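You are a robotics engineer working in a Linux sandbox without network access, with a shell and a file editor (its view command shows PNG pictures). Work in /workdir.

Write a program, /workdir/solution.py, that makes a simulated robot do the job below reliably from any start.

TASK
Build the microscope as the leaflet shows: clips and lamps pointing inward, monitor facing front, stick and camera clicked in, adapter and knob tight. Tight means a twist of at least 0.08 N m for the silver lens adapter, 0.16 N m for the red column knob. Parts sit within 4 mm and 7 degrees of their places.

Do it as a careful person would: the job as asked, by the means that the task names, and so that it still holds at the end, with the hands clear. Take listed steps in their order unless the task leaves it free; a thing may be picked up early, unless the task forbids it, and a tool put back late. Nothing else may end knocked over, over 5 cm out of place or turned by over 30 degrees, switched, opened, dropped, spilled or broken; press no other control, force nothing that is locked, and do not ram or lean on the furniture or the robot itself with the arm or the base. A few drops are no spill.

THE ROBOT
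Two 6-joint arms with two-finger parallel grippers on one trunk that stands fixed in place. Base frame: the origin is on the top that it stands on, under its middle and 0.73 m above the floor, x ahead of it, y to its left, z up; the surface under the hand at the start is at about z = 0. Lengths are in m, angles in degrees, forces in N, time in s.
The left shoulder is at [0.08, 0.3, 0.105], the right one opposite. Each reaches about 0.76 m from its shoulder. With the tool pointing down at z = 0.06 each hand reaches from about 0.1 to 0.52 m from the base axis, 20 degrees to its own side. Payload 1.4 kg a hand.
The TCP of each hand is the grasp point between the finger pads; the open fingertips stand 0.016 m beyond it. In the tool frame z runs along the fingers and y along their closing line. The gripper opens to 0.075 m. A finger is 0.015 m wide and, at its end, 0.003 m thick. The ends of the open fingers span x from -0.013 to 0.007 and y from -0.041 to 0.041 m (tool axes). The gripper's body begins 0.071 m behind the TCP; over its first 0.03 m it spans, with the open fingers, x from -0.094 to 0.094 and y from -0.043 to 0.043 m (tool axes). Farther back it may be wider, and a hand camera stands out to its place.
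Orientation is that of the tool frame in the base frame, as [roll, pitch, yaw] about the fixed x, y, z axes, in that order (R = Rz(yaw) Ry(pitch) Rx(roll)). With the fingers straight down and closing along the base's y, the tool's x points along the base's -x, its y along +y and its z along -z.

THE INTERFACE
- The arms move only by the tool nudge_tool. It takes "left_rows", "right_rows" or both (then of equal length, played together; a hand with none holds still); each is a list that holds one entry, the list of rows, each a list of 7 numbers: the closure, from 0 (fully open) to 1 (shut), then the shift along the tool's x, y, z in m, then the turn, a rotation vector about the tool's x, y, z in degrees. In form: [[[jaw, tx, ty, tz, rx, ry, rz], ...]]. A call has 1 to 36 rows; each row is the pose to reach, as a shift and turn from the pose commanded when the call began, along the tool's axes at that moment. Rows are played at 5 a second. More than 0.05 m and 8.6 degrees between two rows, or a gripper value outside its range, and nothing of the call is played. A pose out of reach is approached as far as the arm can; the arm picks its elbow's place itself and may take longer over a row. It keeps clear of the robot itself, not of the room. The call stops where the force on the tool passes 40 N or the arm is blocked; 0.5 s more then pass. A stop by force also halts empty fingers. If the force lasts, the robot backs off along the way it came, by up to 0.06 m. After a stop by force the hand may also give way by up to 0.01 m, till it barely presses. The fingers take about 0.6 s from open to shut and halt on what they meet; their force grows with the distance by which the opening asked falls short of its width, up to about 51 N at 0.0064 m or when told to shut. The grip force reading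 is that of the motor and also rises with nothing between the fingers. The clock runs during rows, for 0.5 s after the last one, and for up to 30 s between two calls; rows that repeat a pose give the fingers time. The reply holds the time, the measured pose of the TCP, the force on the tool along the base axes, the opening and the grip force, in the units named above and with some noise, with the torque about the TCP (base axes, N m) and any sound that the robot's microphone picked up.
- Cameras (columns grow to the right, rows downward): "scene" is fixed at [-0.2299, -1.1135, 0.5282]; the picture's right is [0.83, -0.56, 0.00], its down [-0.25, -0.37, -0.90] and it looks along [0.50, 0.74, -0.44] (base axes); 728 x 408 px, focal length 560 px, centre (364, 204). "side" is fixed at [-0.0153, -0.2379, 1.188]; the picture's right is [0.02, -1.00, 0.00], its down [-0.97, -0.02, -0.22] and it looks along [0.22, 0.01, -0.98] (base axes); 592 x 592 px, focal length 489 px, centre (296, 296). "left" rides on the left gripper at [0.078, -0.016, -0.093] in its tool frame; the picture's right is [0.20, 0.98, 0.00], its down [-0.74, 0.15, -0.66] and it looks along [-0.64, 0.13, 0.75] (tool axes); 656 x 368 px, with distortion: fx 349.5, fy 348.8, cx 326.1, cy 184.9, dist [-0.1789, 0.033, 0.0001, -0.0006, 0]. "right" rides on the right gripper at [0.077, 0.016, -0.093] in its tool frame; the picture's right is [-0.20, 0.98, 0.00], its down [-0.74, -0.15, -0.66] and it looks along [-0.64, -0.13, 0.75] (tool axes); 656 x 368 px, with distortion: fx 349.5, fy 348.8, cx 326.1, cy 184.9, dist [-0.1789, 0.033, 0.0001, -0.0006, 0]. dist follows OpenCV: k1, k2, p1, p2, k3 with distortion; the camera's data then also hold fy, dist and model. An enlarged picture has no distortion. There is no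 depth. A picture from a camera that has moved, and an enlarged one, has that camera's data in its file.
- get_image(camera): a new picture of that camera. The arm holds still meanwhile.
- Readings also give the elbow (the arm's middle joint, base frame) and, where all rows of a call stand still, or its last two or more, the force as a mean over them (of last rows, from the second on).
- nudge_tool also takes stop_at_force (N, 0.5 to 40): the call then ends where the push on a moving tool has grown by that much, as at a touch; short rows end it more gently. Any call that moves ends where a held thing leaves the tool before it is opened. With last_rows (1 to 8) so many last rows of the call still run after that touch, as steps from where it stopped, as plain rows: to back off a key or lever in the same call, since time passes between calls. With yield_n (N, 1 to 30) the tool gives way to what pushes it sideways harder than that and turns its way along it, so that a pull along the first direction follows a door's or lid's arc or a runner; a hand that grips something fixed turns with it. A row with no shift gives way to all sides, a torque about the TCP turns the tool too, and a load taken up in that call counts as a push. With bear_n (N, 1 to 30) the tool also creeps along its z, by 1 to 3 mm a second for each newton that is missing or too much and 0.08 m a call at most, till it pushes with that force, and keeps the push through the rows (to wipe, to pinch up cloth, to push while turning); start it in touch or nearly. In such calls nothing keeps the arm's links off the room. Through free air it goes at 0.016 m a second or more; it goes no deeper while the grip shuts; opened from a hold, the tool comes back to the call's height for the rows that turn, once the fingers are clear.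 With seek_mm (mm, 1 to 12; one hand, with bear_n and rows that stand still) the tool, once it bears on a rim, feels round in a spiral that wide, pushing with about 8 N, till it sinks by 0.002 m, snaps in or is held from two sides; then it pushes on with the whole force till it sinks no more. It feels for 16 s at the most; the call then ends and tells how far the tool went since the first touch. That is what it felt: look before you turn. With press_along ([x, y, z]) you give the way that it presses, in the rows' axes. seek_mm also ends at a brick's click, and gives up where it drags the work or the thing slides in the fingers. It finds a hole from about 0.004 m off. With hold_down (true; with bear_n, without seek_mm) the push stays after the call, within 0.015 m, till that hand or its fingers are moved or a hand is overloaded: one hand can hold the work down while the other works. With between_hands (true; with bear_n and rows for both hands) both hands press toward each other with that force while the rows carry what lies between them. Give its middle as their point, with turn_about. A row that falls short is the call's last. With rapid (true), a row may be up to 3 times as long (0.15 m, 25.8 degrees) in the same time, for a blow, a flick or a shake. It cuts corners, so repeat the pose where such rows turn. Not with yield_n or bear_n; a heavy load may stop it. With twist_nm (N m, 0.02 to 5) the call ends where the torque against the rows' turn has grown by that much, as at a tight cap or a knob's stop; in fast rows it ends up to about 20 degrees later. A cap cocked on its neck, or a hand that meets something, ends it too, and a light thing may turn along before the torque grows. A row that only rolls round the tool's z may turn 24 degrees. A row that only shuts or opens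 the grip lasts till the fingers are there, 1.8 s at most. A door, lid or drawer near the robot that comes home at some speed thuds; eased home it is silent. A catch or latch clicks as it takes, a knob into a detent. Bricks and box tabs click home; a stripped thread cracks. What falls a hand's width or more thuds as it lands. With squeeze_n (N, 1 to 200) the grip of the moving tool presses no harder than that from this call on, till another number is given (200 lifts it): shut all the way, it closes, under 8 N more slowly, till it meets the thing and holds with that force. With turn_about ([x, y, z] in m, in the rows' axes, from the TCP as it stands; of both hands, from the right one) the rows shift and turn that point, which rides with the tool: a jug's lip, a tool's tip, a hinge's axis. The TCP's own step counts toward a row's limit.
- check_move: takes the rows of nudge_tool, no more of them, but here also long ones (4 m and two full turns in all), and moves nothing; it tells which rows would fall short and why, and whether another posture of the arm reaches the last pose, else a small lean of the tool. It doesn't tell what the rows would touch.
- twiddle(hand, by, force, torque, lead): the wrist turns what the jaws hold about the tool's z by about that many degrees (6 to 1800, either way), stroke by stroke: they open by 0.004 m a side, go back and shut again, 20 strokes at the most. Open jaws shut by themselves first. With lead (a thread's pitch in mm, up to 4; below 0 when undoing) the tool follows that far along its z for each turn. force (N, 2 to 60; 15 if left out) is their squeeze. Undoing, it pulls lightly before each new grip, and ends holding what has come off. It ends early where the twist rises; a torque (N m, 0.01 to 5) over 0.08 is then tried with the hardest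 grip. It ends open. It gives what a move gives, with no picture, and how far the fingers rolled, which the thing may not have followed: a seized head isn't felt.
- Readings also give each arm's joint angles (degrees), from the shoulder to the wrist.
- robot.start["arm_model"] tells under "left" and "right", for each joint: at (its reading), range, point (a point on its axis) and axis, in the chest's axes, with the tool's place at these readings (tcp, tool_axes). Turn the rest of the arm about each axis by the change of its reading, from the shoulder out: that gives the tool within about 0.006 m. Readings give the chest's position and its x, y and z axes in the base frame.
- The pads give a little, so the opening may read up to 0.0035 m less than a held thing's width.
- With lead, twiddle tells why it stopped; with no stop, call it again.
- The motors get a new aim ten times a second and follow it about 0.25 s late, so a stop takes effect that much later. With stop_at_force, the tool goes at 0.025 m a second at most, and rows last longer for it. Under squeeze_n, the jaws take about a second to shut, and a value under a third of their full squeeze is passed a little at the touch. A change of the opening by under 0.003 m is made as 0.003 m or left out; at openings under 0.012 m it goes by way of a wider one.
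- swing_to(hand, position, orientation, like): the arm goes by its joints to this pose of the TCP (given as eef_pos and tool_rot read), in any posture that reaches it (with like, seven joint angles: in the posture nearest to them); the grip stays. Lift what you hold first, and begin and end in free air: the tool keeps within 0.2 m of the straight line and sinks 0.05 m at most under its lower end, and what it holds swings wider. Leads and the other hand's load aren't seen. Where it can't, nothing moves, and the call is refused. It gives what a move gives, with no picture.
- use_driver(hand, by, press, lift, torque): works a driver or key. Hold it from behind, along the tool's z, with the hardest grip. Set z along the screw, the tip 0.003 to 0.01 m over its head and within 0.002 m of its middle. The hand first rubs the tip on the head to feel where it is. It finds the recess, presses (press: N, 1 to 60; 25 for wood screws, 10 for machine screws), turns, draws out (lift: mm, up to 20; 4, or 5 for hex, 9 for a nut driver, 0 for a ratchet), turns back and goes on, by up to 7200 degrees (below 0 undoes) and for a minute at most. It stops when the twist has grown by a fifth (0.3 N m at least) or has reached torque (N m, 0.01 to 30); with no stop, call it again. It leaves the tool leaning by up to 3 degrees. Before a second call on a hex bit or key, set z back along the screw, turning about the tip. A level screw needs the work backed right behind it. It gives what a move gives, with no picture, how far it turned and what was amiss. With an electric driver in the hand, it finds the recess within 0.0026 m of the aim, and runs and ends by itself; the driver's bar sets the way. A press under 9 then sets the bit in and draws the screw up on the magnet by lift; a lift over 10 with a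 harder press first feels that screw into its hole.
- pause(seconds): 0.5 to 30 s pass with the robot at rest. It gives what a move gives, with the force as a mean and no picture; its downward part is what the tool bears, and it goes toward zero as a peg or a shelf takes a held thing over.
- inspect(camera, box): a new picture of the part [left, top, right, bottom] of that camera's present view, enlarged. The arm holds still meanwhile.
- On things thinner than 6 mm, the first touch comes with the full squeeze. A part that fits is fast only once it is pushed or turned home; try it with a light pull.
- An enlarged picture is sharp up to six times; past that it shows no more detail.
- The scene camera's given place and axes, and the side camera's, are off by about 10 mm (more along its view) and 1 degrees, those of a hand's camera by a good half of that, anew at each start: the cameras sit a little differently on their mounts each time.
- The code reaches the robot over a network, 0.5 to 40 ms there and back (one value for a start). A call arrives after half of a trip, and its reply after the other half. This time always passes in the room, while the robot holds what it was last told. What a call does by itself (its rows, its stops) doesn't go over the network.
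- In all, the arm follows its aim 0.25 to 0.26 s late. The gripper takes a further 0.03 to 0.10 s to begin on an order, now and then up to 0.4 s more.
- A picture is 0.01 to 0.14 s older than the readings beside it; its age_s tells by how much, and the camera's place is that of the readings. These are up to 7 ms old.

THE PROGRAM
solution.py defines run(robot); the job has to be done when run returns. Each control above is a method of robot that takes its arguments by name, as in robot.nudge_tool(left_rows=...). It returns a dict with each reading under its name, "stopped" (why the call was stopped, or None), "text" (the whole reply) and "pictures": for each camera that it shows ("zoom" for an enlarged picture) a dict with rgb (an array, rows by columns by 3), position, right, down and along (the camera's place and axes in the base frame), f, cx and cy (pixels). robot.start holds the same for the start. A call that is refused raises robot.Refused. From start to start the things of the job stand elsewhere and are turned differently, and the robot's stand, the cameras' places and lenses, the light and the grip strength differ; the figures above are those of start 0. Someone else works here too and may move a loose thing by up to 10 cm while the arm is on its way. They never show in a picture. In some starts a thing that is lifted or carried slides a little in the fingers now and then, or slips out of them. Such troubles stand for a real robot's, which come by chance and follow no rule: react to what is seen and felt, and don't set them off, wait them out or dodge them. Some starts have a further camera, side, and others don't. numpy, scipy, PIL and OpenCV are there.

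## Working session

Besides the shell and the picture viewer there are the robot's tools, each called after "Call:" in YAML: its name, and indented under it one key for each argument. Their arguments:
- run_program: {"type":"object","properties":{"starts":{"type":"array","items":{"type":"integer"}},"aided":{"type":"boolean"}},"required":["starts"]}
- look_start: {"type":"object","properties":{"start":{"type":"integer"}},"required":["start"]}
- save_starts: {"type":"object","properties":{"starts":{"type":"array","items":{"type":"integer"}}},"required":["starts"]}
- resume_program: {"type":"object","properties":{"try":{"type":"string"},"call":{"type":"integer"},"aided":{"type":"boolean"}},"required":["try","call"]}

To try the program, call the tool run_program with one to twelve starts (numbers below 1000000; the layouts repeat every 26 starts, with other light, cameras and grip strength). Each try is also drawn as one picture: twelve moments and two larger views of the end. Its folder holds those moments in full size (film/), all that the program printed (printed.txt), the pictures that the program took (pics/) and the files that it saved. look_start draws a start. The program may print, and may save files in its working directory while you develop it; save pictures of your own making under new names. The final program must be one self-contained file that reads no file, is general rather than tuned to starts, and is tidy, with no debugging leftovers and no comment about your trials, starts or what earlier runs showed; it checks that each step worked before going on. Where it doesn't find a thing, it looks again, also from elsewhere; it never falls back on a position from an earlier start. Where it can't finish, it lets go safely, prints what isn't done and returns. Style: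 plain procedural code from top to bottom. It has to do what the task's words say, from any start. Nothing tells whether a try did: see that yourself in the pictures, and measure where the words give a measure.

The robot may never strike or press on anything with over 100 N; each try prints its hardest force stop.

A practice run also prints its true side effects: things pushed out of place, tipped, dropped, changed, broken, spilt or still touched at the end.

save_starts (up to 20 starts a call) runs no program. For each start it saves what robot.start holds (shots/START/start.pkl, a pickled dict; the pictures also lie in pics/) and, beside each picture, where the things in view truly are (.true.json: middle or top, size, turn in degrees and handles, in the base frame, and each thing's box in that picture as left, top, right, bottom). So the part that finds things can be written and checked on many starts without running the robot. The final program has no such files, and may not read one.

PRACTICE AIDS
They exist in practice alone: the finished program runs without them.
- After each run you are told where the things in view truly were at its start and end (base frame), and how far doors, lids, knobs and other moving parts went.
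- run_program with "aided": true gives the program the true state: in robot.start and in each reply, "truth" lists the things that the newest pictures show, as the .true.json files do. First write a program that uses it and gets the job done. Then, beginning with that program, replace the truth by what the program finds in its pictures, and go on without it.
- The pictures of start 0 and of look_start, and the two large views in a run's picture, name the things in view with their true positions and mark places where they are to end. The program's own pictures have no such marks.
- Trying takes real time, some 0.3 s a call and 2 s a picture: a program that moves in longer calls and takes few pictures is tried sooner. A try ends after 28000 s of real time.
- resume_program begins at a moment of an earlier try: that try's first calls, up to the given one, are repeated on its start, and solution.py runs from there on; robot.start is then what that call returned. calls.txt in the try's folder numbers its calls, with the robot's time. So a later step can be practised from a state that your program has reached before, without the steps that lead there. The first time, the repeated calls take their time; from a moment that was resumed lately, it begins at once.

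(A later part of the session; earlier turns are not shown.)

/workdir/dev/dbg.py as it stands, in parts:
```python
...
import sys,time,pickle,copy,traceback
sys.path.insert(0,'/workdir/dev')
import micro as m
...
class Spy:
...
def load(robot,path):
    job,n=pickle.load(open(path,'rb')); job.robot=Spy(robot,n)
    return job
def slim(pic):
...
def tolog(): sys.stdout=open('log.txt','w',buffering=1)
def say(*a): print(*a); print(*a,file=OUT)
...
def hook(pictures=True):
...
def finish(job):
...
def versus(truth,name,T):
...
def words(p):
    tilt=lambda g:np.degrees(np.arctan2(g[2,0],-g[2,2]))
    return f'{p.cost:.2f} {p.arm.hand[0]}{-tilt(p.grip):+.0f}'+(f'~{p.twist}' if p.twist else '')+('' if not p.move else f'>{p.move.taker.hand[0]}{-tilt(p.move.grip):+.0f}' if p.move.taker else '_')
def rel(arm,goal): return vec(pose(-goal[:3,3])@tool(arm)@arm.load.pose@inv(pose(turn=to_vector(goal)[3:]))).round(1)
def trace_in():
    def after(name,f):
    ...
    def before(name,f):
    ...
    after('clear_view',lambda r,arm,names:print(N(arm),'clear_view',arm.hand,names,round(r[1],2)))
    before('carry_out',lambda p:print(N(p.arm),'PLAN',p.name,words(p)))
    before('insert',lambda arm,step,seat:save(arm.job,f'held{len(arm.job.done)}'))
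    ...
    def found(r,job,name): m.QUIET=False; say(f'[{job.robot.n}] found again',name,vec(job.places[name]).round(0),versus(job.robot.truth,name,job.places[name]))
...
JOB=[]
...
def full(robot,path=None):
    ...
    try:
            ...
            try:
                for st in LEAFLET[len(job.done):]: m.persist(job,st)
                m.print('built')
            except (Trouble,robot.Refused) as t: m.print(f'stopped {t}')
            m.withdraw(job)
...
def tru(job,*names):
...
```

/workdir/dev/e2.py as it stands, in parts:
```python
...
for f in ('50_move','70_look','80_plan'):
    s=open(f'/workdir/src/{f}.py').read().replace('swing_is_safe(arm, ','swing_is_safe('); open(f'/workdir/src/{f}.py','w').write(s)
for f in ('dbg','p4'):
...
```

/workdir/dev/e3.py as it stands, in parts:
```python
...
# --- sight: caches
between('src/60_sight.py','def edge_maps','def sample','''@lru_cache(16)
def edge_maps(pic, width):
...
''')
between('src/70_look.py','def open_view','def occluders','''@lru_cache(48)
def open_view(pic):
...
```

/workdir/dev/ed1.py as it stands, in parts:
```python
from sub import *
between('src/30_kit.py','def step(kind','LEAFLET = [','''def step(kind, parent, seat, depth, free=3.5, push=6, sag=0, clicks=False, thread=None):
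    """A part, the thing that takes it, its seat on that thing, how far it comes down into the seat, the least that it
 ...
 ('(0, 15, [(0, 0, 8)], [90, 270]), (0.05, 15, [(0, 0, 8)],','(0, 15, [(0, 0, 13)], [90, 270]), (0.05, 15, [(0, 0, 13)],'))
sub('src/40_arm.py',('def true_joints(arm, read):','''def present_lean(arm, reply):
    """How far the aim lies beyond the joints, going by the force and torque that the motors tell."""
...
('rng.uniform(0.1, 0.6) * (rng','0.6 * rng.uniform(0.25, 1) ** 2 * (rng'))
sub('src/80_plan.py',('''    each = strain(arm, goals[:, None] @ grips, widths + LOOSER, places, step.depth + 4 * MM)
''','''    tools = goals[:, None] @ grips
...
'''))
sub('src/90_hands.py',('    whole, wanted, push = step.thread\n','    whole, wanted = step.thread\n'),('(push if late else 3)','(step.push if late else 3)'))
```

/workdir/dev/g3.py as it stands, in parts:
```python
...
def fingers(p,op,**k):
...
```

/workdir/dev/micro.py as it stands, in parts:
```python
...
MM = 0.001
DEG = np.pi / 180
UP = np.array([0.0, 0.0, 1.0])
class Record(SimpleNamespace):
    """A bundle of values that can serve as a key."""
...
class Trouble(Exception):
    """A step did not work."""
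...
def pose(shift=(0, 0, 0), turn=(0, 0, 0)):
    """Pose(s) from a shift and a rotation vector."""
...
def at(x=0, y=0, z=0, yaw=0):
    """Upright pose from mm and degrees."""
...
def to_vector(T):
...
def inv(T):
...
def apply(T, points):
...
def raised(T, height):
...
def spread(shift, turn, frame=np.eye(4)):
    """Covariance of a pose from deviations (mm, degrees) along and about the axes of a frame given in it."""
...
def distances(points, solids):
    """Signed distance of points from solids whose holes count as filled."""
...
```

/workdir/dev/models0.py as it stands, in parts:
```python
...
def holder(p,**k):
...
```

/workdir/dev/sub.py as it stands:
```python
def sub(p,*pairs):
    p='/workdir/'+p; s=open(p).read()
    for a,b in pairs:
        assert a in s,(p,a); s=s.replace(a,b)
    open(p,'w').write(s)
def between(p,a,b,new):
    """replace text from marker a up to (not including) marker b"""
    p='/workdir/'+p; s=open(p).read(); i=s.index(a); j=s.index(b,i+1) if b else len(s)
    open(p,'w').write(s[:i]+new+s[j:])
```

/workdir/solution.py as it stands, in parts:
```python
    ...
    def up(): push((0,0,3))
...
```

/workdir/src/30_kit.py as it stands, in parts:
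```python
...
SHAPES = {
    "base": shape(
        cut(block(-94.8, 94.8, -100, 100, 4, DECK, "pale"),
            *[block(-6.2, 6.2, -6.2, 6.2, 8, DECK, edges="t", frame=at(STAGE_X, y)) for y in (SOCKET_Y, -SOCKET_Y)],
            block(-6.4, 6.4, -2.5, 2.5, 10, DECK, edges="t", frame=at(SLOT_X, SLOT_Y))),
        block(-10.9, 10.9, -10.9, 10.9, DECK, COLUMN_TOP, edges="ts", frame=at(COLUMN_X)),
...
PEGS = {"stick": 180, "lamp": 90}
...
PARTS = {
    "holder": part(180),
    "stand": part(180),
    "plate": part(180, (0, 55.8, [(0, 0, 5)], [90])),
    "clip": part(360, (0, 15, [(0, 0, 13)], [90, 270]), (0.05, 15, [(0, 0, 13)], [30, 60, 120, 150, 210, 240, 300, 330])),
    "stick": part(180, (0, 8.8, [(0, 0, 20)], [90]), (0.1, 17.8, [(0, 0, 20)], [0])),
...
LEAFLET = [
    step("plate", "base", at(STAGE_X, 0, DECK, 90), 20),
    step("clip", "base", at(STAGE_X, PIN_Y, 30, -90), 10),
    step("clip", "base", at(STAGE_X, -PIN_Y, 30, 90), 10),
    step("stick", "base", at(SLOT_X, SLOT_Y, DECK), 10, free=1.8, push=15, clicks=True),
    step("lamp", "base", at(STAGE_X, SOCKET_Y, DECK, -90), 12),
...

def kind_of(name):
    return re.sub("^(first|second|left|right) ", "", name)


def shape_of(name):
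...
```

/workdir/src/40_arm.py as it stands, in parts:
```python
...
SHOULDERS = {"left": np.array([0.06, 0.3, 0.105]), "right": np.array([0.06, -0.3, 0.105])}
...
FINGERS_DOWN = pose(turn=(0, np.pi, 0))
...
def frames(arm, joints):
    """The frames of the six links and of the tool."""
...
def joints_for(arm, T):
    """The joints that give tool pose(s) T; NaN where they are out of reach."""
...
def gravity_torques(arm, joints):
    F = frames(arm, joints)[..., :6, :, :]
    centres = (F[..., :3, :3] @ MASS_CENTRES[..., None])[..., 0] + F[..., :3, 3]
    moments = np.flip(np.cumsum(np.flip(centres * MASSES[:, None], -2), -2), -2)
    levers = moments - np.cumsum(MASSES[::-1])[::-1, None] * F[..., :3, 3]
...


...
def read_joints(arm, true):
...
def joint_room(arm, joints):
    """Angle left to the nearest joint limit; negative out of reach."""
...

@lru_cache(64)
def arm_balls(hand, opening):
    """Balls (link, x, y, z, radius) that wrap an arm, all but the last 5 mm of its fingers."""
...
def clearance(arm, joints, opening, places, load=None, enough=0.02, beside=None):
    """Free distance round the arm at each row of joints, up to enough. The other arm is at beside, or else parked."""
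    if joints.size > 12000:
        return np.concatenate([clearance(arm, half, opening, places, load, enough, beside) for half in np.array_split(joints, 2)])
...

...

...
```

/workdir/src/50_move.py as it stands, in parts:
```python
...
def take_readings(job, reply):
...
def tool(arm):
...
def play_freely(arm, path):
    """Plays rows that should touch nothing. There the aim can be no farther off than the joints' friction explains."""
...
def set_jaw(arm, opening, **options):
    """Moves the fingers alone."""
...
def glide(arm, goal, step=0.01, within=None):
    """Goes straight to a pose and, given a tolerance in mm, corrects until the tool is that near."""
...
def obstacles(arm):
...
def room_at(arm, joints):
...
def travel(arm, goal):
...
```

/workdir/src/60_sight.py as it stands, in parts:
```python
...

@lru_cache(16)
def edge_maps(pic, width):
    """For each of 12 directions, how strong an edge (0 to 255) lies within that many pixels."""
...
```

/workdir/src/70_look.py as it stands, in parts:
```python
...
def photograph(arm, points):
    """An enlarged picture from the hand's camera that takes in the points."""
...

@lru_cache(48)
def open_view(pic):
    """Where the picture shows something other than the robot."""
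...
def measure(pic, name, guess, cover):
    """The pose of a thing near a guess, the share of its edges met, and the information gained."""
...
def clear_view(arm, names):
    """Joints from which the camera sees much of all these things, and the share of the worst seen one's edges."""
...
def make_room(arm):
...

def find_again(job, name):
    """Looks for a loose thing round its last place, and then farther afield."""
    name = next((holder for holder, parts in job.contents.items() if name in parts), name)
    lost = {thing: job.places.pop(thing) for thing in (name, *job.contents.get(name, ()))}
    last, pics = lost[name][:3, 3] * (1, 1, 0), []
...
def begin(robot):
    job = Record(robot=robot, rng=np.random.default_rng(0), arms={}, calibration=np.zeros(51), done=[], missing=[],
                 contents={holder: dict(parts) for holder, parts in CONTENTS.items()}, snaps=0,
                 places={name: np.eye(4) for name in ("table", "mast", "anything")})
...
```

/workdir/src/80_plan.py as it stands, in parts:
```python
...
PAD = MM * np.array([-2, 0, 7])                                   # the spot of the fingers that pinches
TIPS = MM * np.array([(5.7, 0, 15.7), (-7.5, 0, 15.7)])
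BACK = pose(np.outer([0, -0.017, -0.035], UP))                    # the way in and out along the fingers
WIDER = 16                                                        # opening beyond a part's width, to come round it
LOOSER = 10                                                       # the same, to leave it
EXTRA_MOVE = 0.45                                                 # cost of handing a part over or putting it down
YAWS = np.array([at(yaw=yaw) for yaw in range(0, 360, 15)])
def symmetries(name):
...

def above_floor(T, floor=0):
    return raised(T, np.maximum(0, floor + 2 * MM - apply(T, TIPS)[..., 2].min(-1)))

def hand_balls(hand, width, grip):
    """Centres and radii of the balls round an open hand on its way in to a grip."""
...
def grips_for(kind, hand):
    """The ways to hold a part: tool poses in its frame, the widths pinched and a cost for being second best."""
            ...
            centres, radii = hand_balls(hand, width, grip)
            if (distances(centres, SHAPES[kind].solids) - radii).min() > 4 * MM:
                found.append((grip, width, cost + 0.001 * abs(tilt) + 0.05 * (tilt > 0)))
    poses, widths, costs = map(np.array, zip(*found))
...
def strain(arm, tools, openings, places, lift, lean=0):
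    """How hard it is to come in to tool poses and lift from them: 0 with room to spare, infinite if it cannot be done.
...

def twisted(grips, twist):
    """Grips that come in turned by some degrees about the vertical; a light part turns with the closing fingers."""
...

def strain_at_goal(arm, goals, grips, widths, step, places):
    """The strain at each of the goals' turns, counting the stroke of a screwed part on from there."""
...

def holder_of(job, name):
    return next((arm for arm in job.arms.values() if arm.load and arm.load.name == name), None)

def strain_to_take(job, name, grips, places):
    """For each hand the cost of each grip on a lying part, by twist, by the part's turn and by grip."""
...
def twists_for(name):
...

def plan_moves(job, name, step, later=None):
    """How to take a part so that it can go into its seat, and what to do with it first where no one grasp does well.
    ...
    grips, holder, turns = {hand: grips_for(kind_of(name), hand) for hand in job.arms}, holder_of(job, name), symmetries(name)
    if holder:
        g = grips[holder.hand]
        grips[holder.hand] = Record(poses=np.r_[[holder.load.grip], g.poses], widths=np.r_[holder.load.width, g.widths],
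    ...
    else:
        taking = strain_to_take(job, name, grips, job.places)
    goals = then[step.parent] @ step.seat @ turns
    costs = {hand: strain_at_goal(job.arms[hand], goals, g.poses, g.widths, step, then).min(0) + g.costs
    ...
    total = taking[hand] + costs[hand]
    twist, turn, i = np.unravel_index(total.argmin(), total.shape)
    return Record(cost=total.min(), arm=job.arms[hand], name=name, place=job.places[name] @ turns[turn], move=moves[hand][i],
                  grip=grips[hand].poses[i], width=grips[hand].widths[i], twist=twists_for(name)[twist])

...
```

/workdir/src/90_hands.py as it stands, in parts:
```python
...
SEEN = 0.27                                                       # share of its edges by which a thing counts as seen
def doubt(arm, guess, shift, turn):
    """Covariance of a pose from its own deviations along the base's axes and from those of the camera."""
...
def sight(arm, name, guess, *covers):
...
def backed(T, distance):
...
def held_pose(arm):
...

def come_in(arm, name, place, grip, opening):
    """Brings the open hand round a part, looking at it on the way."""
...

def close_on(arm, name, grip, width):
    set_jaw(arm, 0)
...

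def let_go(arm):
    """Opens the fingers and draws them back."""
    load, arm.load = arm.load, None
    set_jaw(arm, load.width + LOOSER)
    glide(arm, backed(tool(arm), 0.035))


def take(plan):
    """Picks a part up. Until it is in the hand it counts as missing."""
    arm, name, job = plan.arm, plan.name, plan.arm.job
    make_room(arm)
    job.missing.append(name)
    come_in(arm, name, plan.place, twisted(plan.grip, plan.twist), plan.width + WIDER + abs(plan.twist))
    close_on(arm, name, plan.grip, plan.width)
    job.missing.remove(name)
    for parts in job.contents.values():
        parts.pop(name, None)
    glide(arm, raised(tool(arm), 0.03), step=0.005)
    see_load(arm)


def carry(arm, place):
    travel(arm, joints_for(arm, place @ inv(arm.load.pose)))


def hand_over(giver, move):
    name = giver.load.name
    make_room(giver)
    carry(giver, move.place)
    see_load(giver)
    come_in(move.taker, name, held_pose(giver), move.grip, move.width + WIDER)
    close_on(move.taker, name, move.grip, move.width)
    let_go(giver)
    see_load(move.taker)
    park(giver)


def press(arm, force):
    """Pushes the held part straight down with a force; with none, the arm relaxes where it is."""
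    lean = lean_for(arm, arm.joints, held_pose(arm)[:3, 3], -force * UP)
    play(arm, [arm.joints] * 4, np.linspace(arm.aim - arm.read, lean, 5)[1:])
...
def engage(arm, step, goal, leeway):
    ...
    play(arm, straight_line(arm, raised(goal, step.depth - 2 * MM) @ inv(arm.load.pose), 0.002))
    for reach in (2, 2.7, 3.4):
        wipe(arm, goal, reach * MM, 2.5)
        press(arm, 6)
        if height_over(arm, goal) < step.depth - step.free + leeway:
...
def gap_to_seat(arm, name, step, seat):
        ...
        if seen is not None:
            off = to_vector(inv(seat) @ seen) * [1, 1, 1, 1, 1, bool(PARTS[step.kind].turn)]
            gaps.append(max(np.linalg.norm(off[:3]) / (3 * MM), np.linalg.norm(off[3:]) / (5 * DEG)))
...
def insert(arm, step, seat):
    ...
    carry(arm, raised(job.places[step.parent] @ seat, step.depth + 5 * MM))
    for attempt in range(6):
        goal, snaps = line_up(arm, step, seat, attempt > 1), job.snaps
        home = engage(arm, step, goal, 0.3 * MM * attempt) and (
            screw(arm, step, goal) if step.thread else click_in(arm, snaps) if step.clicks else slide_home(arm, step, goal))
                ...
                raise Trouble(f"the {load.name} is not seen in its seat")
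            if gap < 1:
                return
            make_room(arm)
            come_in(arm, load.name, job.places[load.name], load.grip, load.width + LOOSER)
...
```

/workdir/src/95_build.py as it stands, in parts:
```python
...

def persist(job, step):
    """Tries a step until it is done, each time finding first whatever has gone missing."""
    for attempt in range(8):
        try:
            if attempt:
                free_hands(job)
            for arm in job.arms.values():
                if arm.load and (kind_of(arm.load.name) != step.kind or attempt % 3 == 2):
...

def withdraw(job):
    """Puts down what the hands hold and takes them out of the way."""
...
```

```bash
cd /workdir; cat > tmp/e1.py <<'E'
import sys; sys.path.insert(0,'/workdir/dev')
from sub import *
# --- memory
sub('src/40_arm.py',('joints.size > 12000','joints.size > 2400'),
 ('''    F = frames(arm, joints)
    centres = apply(F[..., 6, :, :], guards[:, :3])
    feet = [(centres - either.foot[:3, 3], -0.085, 0, 0) for either in arm.job.arms.values()]''',
  '''    F = frames(arm.stated, read_joints(arm, joints))
    centres = apply(F[..., 6, :, :], guards[:, :3])
    feet = [(centres - shoulder, -0.085, 0, 0) for shoulder in SHOULDERS.values()]'''))
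sub('src/60_sight.py',('@lru_cache(16)\ndef edge_maps','@lru_cache(12)\ndef edge_maps'),('@lru_cache(64)\ndef colour_map','@lru_cache(32)\ndef colour_map'))
sub('src/70_look.py',('@lru_cache(48)\ndef open_view','@lru_cache(32)\ndef open_view'),('@lru_cache(64)\ndef colour_layer','@lru_cache(32)\ndef colour_layer'),
 ('snaps=0,','snaps=0, failures=0,'))
# --- planner
between('src/80_plan.py','def above_floor','def hand_balls','''def above_floor(T, floor=0, opening=0):
    """Tool poses raised as far as the fingertips need."""
    lowest = apply(T, TIPS)[..., 2].min(-1) - np.abs(T[..., 2, 1]) * opening * MM / 2
    return raised(T, np.maximum(0, floor + 2 * MM - lowest))


''')
sub('src/80_plan.py',('''            if (distances(centres, SHAPES[kind].solids) - radii).min() > 4 * MM:
                found.append((grip, width, cost + 0.001 * abs(tilt) + 0.05 * (tilt > 0)))''',
'''            gap = (distances(centres, SHAPES[kind].solids) - radii).min()
            if gap > 2.5 * MM:
                found.append((grip, width, cost + 0.001 * abs(tilt) + 0.05 * (tilt > 0) + 0.3 * (gap < 4 * MM)))'''))
between('src/80_plan.py','def twisted','def strain_at_goal','''def skewed(grips, twist, lean):
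    """Grips that come in turned about the vertical and leaning sideways; a light part turns with the closing fingers."""
    pinch = apply(grips, [PAD])[..., 0, :]
    return pose(pinch) @ at(yaw=twist) @ pose(turn=lean * DEG * np.cross(grips[..., :3, 1], UP)) @ pose(-pinch) @ grips


def strain_on_table(arm, rests, grips, places, twist=0, lean=0):
    tools, openings = rests[:, None] @ grips.poses, grips.widths + WIDER + abs(twist)
    level = np.abs(tools[..., 2, 1]) < 0.25
    tools = above_floor(skewed(tools, twist, lean), 0, openings)
    tools[~level] = np.nan
    return strain(arm, tools, openings, places, 0.03, 5) + abs(twist) / 20 + abs(lean) / 10


''')
between('src/80_plan.py','def strain_to_take','def plan_moves','''def strain_to_take(job, name, grips, places, skews=((0, 0),)):
    """For each hand the cost of each grip on a lying part, by skew, by the part's turn and by grip."""
    rests, others = places[name] @ symmetries(name), {other: T for other, T in places.items() if other != name}
    return {hand: np.array([strain_on_table(job.arms[hand], rests, g, others, *skew) for skew in skews]) + g.costs / 5
            for hand, g in grips.items()}


def skews_for(job, name, grips):
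    """The twists and leans worth trying on a part: none while a plain grip does well, or where it stands on a peg."""
    if any(name in parts for parts in job.contents.values()) and kind_of(name) in PEGS:
        return [(0, 0)]
    awkward = min(costs.min() for costs in strain_to_take(job, name, grips, job.places).values()) > 1
    twists = (0, 7, -7, 14, -14, 21, -21) if name == "monitor" or (awkward and PARTS[kind_of(name)].turn) else (0,)
    return list(product(twists, (0, 7, -7, 14, -14) if awkward else (0,)))


''')
sub('src/80_plan.py',('''    if holder:
        g = grips''','''    skews = [(0, 0)] if holder else skews_for(job, name, grips)
    if holder:
        g = grips'''),
('''        taking = strain_to_take(job, name, grips, job.places)
''','''        taking = {hand: each + job.rng.uniform(0, 0.1 * job.failures, each.shape)
                  for hand, each in strain_to_take(job, name, grips, job.places, skews).items()}
'''),
('twist, turn, i = np','skew, turn, i = np'),('twist=twists_for(name)[twist])','skew=skews[skew])'))
# --- hands
between('src/90_hands.py','def come_in','def close_on','''def come_in(arm, name, place, grip, opening, skew=(0, 0)):
    """Brings the open hand round a part, looking at it on the way."""
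    in_air, standing = holder_of(arm.job, name), holder_round(arm.job, name)
    shift, turn = ((3, 3, 2.5), 1) if in_air else ((3, 3, 1), (0.3, 0.3, 0.7 if standing else 3))

    def aim(back):
        floor = 0 if in_air else apply(place, shape_of(name).corners)[:, 2].min()
        return backed(above_floor(skewed(place @ grip, *skew), floor, opening), back)

    set_jaw(arm, opening)
    joints = joints_for(arm, np.array([aim(back) for back in (0.1, 0.07, 0.035)]))
    usable = joint_room(arm, joints) > 0
    usable[usable] = room_at(arm, joints[usable]) > 4 * MM
    travel(arm, joints[0 if usable.all() else 1 if usable[1:].all() else 2])
    for back in (0.035, 0):
        place = sight(arm, name, place, doubt(arm, place, shift, turn))
        if place is None:
            raise Trouble(f"the {name} is not where it was")
        glide(arm, aim(back), within=None if back else 1.2)


''')
between('src/90_hands.py','def let_go','def carry(','''def let_go(arm):
    """Opens the fingers as wide as there is room for, and draws them back."""
    width, start, arm.load = arm.load.width, tool(arm), None
    way = joints_for(arm, start @ BACK)
    room = [clearance(arm, way, width + extra, obstacles(arm), enough=3.5 * MM).min() for extra in OPENINGS]
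    set_jaw(arm, width + OPENINGS[np.argmax(np.array(room) > max(room) - 0.5 * MM)])
    glide(arm, backed(start, 0.035))


def turned_about(T, point, yaws):
    """A pose turned about the vertical through a point, by each of some angles in degrees."""
    return pose(point, np.multiply.outer(yaws, DEG * UP)) @ pose(-point) @ T


def draw_out(arm, holder):
    """Works the held part out of a holder. If the holder comes along, both are put back."""
    job, name, start, count = arm.job, arm.load.name, tool(arm), np.arange(1, 13)
    seat, rest = job.contents[holder].pop(name), job.places[holder]
    way = raised(turned_about(start, held_pose(arm)[:3, 3], 3 * np.sin(count * np.pi / 2)), 1.5 * MM * count)
    play_freely(arm, [joints for joints in joints_for(arm, way) if joint_room(arm, joints) > 0] or [arm.joints])
    glide(arm, raised(start, 0.03), step=0.005)
    pic = photograph(arm, apply(rest, 1.1 * SHAPES[holder].corners))
    _, resting, _ = measure(pic, holder, rest, doubt(arm, rest, (3, 3, 0.5), (0.3, 0.3, 3)))
    _, hanging, _ = measure(pic, holder, held_pose(arm) @ inv(seat), spread(2.5, (7, 3, 3), seat))
    if hanging > max(resting, SEEN):
        glide(arm, start, step=0.005)
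        press(arm, 0)
        let_go(arm)
        job.contents[holder][name] = seat
        job.missing.append(name)
        raise Trouble(f"the {holder} comes along with the {name}")


def take(plan):
    """Picks a part up. Until it is in the hand it counts as missing."""
    arm, name, job = plan.arm, plan.name, plan.arm.job
    make_room(arm)
    job.missing.append(name)
    come_in(arm, name, plan.place, plan.grip, plan.width + WIDER + abs(plan.skew[0]), plan.skew)
    close_on(arm, name, plan.grip, plan.width)
    job.missing.remove(name)
    if holder_round(job, name):
        draw_out(arm, holder_round(job, name))
    else:
        glide(arm, raised(tool(arm), 0.03), step=0.005)
    see_load(arm)


''')
sub('src/80_plan.py',('EXTRA_MOVE = 0.45 ','OPENINGS = (WIDER, LOOSER, 7)\nEXTRA_MOVE = 0.45 '),
 ('if any(name in parts for parts in job.contents.values()) and kind_of','if holder_round(job, name) and kind_of'))
sub('src/70_look.py',('def find_again(job, name):','''def holder_round(job, name):
    """The wooden holder that a part stands in, if any."""
    return next((holder for holder, parts in job.contents.items() if name in parts), None)


def find_again(job, name):'''),('    name = next((holder for holder, parts in job.contents.items() if name in parts), name)\n','    name = holder_round(job, name) or name\n'))
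for f in ('80_plan','90_hands'):
    p=f'/workdir/src/{f}.py'; s=open(p).read().replace('holder_of(','arm_holding('); open(p,'w').write(s)
sub('src/80_plan.py',('''    grips, holder, turns = {hand: grips_for(kind_of(name), hand) for hand in job.arms}, arm_holding(job, name), symmetries(name)
    skews = [(0, 0)] if holder else skews_for(job, name, grips)
    if holder:
        g = grips[holder.hand]
        grips[holder.hand] = Record(poses=np.r_[[holder.load.grip], g.poses], widths=np.r_[holder.load.width, g.widths],
                                    costs=np.r_[0, g.costs])
        taking = {holder.hand: np.r_[0, g.costs + np.inf][None, None]}
''','''    grips, arm, turns = {hand: grips_for(kind_of(name), hand) for hand in job.arms}, arm_holding(job, name), symmetries(name)
    skews = [(0, 0)] if arm else skews_for(job, name, grips)
    if arm:
        g = grips[arm.hand]
        grips[arm.hand] = Record(poses=np.r_[[arm.load.grip], g.poses], widths=np.r_[arm.load.width, g.widths],
                                 costs=np.r_[0, g.costs])
        taking = {arm.hand: np.r_[0, g.costs + np.inf][None, None]}
'''))
sub('src/90_hands.py',('''    for reach in (2, 2.7, 3.4):
        wipe(arm, goal, reach * MM, 2.5)
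''','''    middle = goal
    for reach in (2, 2.7, 3.4):
        wipe(arm, middle, reach * MM, 2.5)
        middle = pose((goal - held_pose(arm))[:3, 3] * (0.5, 0.5, 0)) @ middle
'''),
('bool(PARTS[step.kind].turn)]','PARTS[step.kind].turn and step.kind != "clip"]'),
('''    for attempt in range(6):
        goal, snaps = line_up(arm, step, seat, attempt > 1), job.snaps
''','''    snaps = job.snaps
    for attempt in range(6):
        goal = line_up(arm, step, seat, attempt > 1)
'''),
('            if gap < 1:\n                return\n','            if gap < 1 and (job.snaps > snaps or not step.clicks):\n                return\n'))
open('/workdir/src/90_hands.py','a').write('''

def clip_turn(job, name, goal):
    """How far a clip is turned on its pin, in degrees, or None if it is not seen."""
    for arm in sorted(job.arms.values(), key=lambda arm: np.linalg.norm((tool(arm) - goal)[:3, 3])) * 2:
        make_room(arm)
        joints, share = clear_view(arm, (name,))
        if share > 0.3:
            travel(arm, joints)
            pic = photograph(arm, apply(goal, 30 * MM * np.array([(1, 1, 0), (1, -1, 0), (-0.4, 0.5, 0.6), (-0.4, -0.5, 0.6)])))
            guesses = [goal @ at(yaw=yaw) for yaw in range(-60, 61, 12)]
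            T, score, _ = max((measure(pic, name, T, doubt(arm, T, 0.5, (0.3, 0.3, 5))) for T in guesses), key=lambda f: f[1])
            if score > SEEN:
                return to_vector(inv(goal) @ T)[5] / DEG
    return None


def turn_clip(job, name, goal, turn):
    """Takes a clip by the top of its hub, in the grip that has the most room, and turns it back to its goal."""
    place, width = goal @ at(yaw=turn), PARTS["clip"].pinches[0][1]
    around, tilt, lean = DEG * job.rng.uniform((0, -100, -12), (360, 100, 12), (8000, 3)).T
    grips = (pose(12 * MM * UP, np.outer(around, UP)) @ pose(turn=np.outer(lean, (1, 0, 0)))
             @ pose(turn=np.outer(tilt, (0, 1, 0))) @ FINGERS_DOWN @ pose(-PAD))
    opening, others = width + OPENINGS[-1], {other: T for other, T in job.places.items() if other != name}
    grips = above_floor(grips, 0, opening)
    costs = {arm: strain(arm, np.array([place, goal])[:, None] @ grips, opening, others, 0).max(0) + np.abs(lean)
             for arm in job.arms.values()}
    arm = min(costs, key=lambda arm: costs[arm].min())
    if np.isinf(costs[arm].min()):
        raise Trouble(f"there is no room to take the {name}")
    make_room(arm)
    grip = grips[costs[arm].argmin()]
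    come_in(arm, name, place, grip, opening)
    close_on(arm, name, grip, width)
    try:
        glide(arm, turned_about(tool(arm), held_pose(arm)[:3, 3], -turn), step=0.004)
        press(arm, 0)
    finally:
        job.places[name] = goal
        let_go(arm)
''')
sub('src/95_build.py',('''        try:
            if attempt:
''','''        try:
            job.failures = attempt
            if attempt:
'''),
('def withdraw(job):','''def straighten_clips(job, tolerance):
    """Sees to it that the clips, which turn freely on their pins, point inward within some degrees."""
    for name, step in zip(job.done, LEAFLET):
        for _ in range(5 if step.kind == "clip" else 0):
            try:
                goal = job.places["base"] @ step.seat
                turn = clip_turn(job, name, goal)
                if turn is None:
                    raise Trouble("it is not seen")
                if abs(turn) < tolerance:
                    break
                turn_clip(job, name, goal, turn)
            except (Trouble, job.robot.Refused) as trouble:
                print(f"Straightening the {name}: {trouble}.")
                free_hands(job)


def withdraw(job):'''),
('''            persist(job, step)
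''','''            persist(job, step)
            if step in CLIP_CHECKS:
                straighten_clips(job, CLIP_CHECKS[step])
'''))
sub('src/30_kit.py',('''

def kind_of''','''# The steps after which the clips are checked, with the degrees by which they may be off.
CLIP_CHECKS = {LEAFLET[2]: 2.5, LEAFLET[9]: 4, LEAFLET[10]: 4, LEAFLET[14]: 5}


def kind_of'''))
sub('dev/dbg.py',("(f'~{p.twist}' if p.twist else '')","(f'~{p.skew}' if any(p.skew) else '')"),
 ("    job,n=pickle.load(open(path,'rb')); job.robot=Spy(robot,n)\n","    job,n=pickle.load(open(path,'rb')); job.robot=Spy(robot,n); job.failures=0; vars(job).setdefault('snaps',0); take_readings(job,robot.start)\n"),
 ("for st in LEAFLET[len(job.done):]: m.persist(job,st)","for st in LEAFLET[len(job.done):]:\n                    m.persist(job,st)\n                    if st in CLIP_CHECKS: m.straighten_clips(job,CLIP_CHECKS[st])"),
 ("    before('carry_out'","    after('clip_turn',lambda r,job,name,goal:print(f'   [{job.robot.n}] CLIP',name,r and round(r,1),'true',versus(job.robot.truth,name,goal)))\n    after('turn_clip',lambda r,job,name,goal,turn:say(f'[{job.robot.n}] turned',name,round(turn,1)))\n    before('carry_out'"))
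E
python3 tmp/e1.py; cd dev; sh build.sh; python3 names.py; python3 w6.py | tail -2; python3 p1.py 10 0
```

```text
1984 lines; long: [1401]
{'left': np.float64(inf), 'right': np.float64(0.11872223372004403)}
0.60 r-36_
10 pla|cli|cli 0.59 r-36|sti|lam|lam 0.47 l+0_ 0.02 l+18|lon|foc|len|ada|cam|sho|bra|kno|mon 0.54 r+30_ 0.08 l+66| 34 133
 0 pla|cli|cli|sti|lam|lam|lon|foc|len|ada|cam|sho|bra 0.59 r+0>l+90|kno|mon 1.10 r+66_ 0.64 r+0>l+90| 23 191
```

```bash
cd /workdir; sed -n 1401p dev/micro.py; python3 - <<'E'
import sys; sys.path.insert(0,'/workdir/dev')
from sub import *
sub('src/80_plan.py',("""    grips, arm, turns = {hand: grips_for(kind_of(name), hand) for hand in job.arms}, arm_holding(job, name), symmetries(name)
""","""    grips = {hand: grips_for(kind_of(name), hand) for hand in job.arms}
    arm, turns = arm_holding(job, name), symmetries(name)
"""))
E
cd dev; sh build.sh; python3 names.py; cd ..
cat > solution.py <<'E'
import sys; sys.path.insert(0,'/workdir/dev')
from dbg import *
def run(robot):
    hook(); tolog(); trace_in()
    job=load(robot,'/workdir/runs/028_start1/before3.pkl'); JOB.append(job)
    try:
        m.straighten_clips(job,2.5); say(tru(job,'clip'))
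        for st in LEAFLET[3:6]: m.persist(job,st)
        say(tru(job,'clip','lamp','stick','holder'))
        for k,a in ((1,14),(2,-9)):
            m.turn_clip(job,job.done[k],job.places['base']@LEAFLET[k].seat,a)
        say(tru(job,'clip'))
        m.straighten_clips(job,2.5); say(tru(job,'clip'))
    except Exception: say(traceback.format_exc()[-1500:])
    finish(job)
E
```

```text
        if not later and min((taking[hand] + costs[hand]).min() for hand in taking) < 0.2 + EXTRA_MOVE * (1 if count < 3 else 2.6):
1985 lines; long: [1402]
```

Call:
resume_program:
  try: "028_start1"
  call: 211
  aided: true

```text
start 1: the program ran to its end; ended at 736 s after 220 calls; force stops 0; side effects: none; picture: runs/031_start1/film.png
truly, at the start (base frame, m): blue stage plate middle [0.196, 0.399, 0.005], turned -76.0 degrees; stage clip middle [0.095, 0.445, 0.007], turned -80.0 degrees; spot lamp middle [0.302, 0.516, 0.051], turned 13.0 degrees; stage clip middle [0.144, 0.508, 0.007], turned -120.0 degrees; spot lamp middle [0.316, 0.458, 0.051], turned 14.0 degrees; long column sleeve middle [0.414, 0.306, 0.039], turned -112.0 degrees; short column sleeve middle [0.405, 0.449, 0.023], turned -61.0 degrees; focus arm middle [0.199, -0.021, 0.014], turned -91.0 degrees; zoom lens middle [0.189, -0.095, 0.046], turned -69.0 degrees; grey monitor bracket middle [0.375, -0.023, 0.011], turned -77.0 degrees; small monitor middle [0.498, -0.21, 0.045], turned -100.0 degrees; red memory stick middle [0.319, 0.399, 0.031], turned -76.0 degrees; silver lens adapter middle [0.292, -0.229, 0.012], turned -86.0 degrees; blue camera middle [0.282, -0.113, 0.021], turned -89.0 degrees; red column knob middle [0.206, -0.177, 0.009], turned -111.0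 degrees; black divider middle [0.219, 0.652, 0.036], turned 0.0 degrees
truly, at the end (base frame, m): blue stage plate middle [0.24, 0.18, 0.025], turned -90.0 degrees; stage clip middle [0.24, 0.214, 0.037], turned -91.0 degrees; spot lamp middle [0.335, 0.524, 0.02], turned 12.0 degrees; stage clip middle [0.24, 0.147, 0.037], turned 90.0 degrees; spot lamp middle [0.24, 0.25, 0.053], turned -91.0 degrees; long column sleeve middle [0.414, 0.306, 0.039], turned -112.0 degrees; short column sleeve middle [0.405, 0.449, 0.023], turned -61.0 degrees; focus arm middle [0.199, -0.021, 0.014], turned -91.0 degrees; zoom lens middle [0.189, -0.095, 0.046], turned -69.0 degrees; grey monitor bracket middle [0.375, -0.023, 0.011], turned -77.0 degrees; small monitor middle [0.498, -0.21, 0.045], turned -100.0 degrees; red memory stick middle [0.317, 0.242, 0.033], turned -91.0 degrees; silver lens adapter middle [0.292, -0.229, 0.012], turned -86.0 degrees; blue camera middle [0.282, -0.113, 0.021], turned -89.0 degrees; red column knob middle [0.206, -0.177, 0.009], turned -111.0 degrees; wooden lamp holder middle [0.303, 0.455, 0.009], turned -76.0 degrees
[229] turned second clip 22.6
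clip [240. 214.  37.] yaw -91.0 tilt 0 | clip [240. 147.  37.] yaw 90.0 tilt 0
[331] >> Fitting the lamp: the holder comes along with the second lamp.
[341] found again second lamp [288. 514.  17.   0.   0.  14.] err=[-36.4  -8.2  30.1] tilt=[ 0.  -0.2] yaw=2.3
[346] >> Fitting the lamp: the second lamp is not where it was.
[356] found again second lamp [289. 513.  17.   0.   0.  14.] err=[-35.9  -8.7  30.4] tilt=[ 0.  -0.2] yaw=2.2
[359] >> Fitting the lamp: the second lamp is not where it was.
[367] found again second lamp [289. 513.  18.   0.  -0.  14.] err=[-36.1  -8.6  30.7] tilt=[-0.1 -0. ] yaw=2.1
[372] >> Fitting the lamp: the second lamp is not where it was.
[382] found again second lamp [289. 513.  17.   0.  -0.  14.] err=[-35.3  -8.8  29.8] tilt=[-0.1 -0.1] yaw=2.3
[387] >> Fitting the lamp: the second lamp is not where it was.
[397] found again second lamp [288. 513.  17.   0.  -0.  14.] err=[-36.7  -8.7  30. ] tilt=[-0.  -0.2] yaw=2.2
[402] >> Fitting the lamp: the second lamp is not where it was.
[412] found again second lamp [288. 514.  18.   0.  -0.  14.] err=[-36.9  -7.9  30.6] tilt=[-0. -0.] yaw=2.1
[417] >> Fitting the lamp: the second lamp is not where it was.
[427] found again second lamp [290. 514.  17.   0.  -0.  14.] err=[-35.1  -7.8  30. ] tilt=[-0.  -0.2] yaw=1.9
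[430] >> Fitting the lamp: the second lamp is not where it was.
Traceback (most recent call last):
  File "solution.py", line 8, in run
    for st in LEAFLET[3:6]: m.persist(job,st)
                            ~~~~~~~~~^^^^^^^^
  File "/workdir/dev/dbg.py", line 113, in g
    def g(*a,**k): f(*a,**k); return f0(*a,**k)
                                     ~~^^^^^^^^
  File "/workdir/dev/micro.py", line 1935, in persist
    raise Trouble(f"the {step.kind} could not be fitted")
micro.Trouble: the lamp could not be fitted

real s 606 in calls 267 cpu 39 MB 331
```

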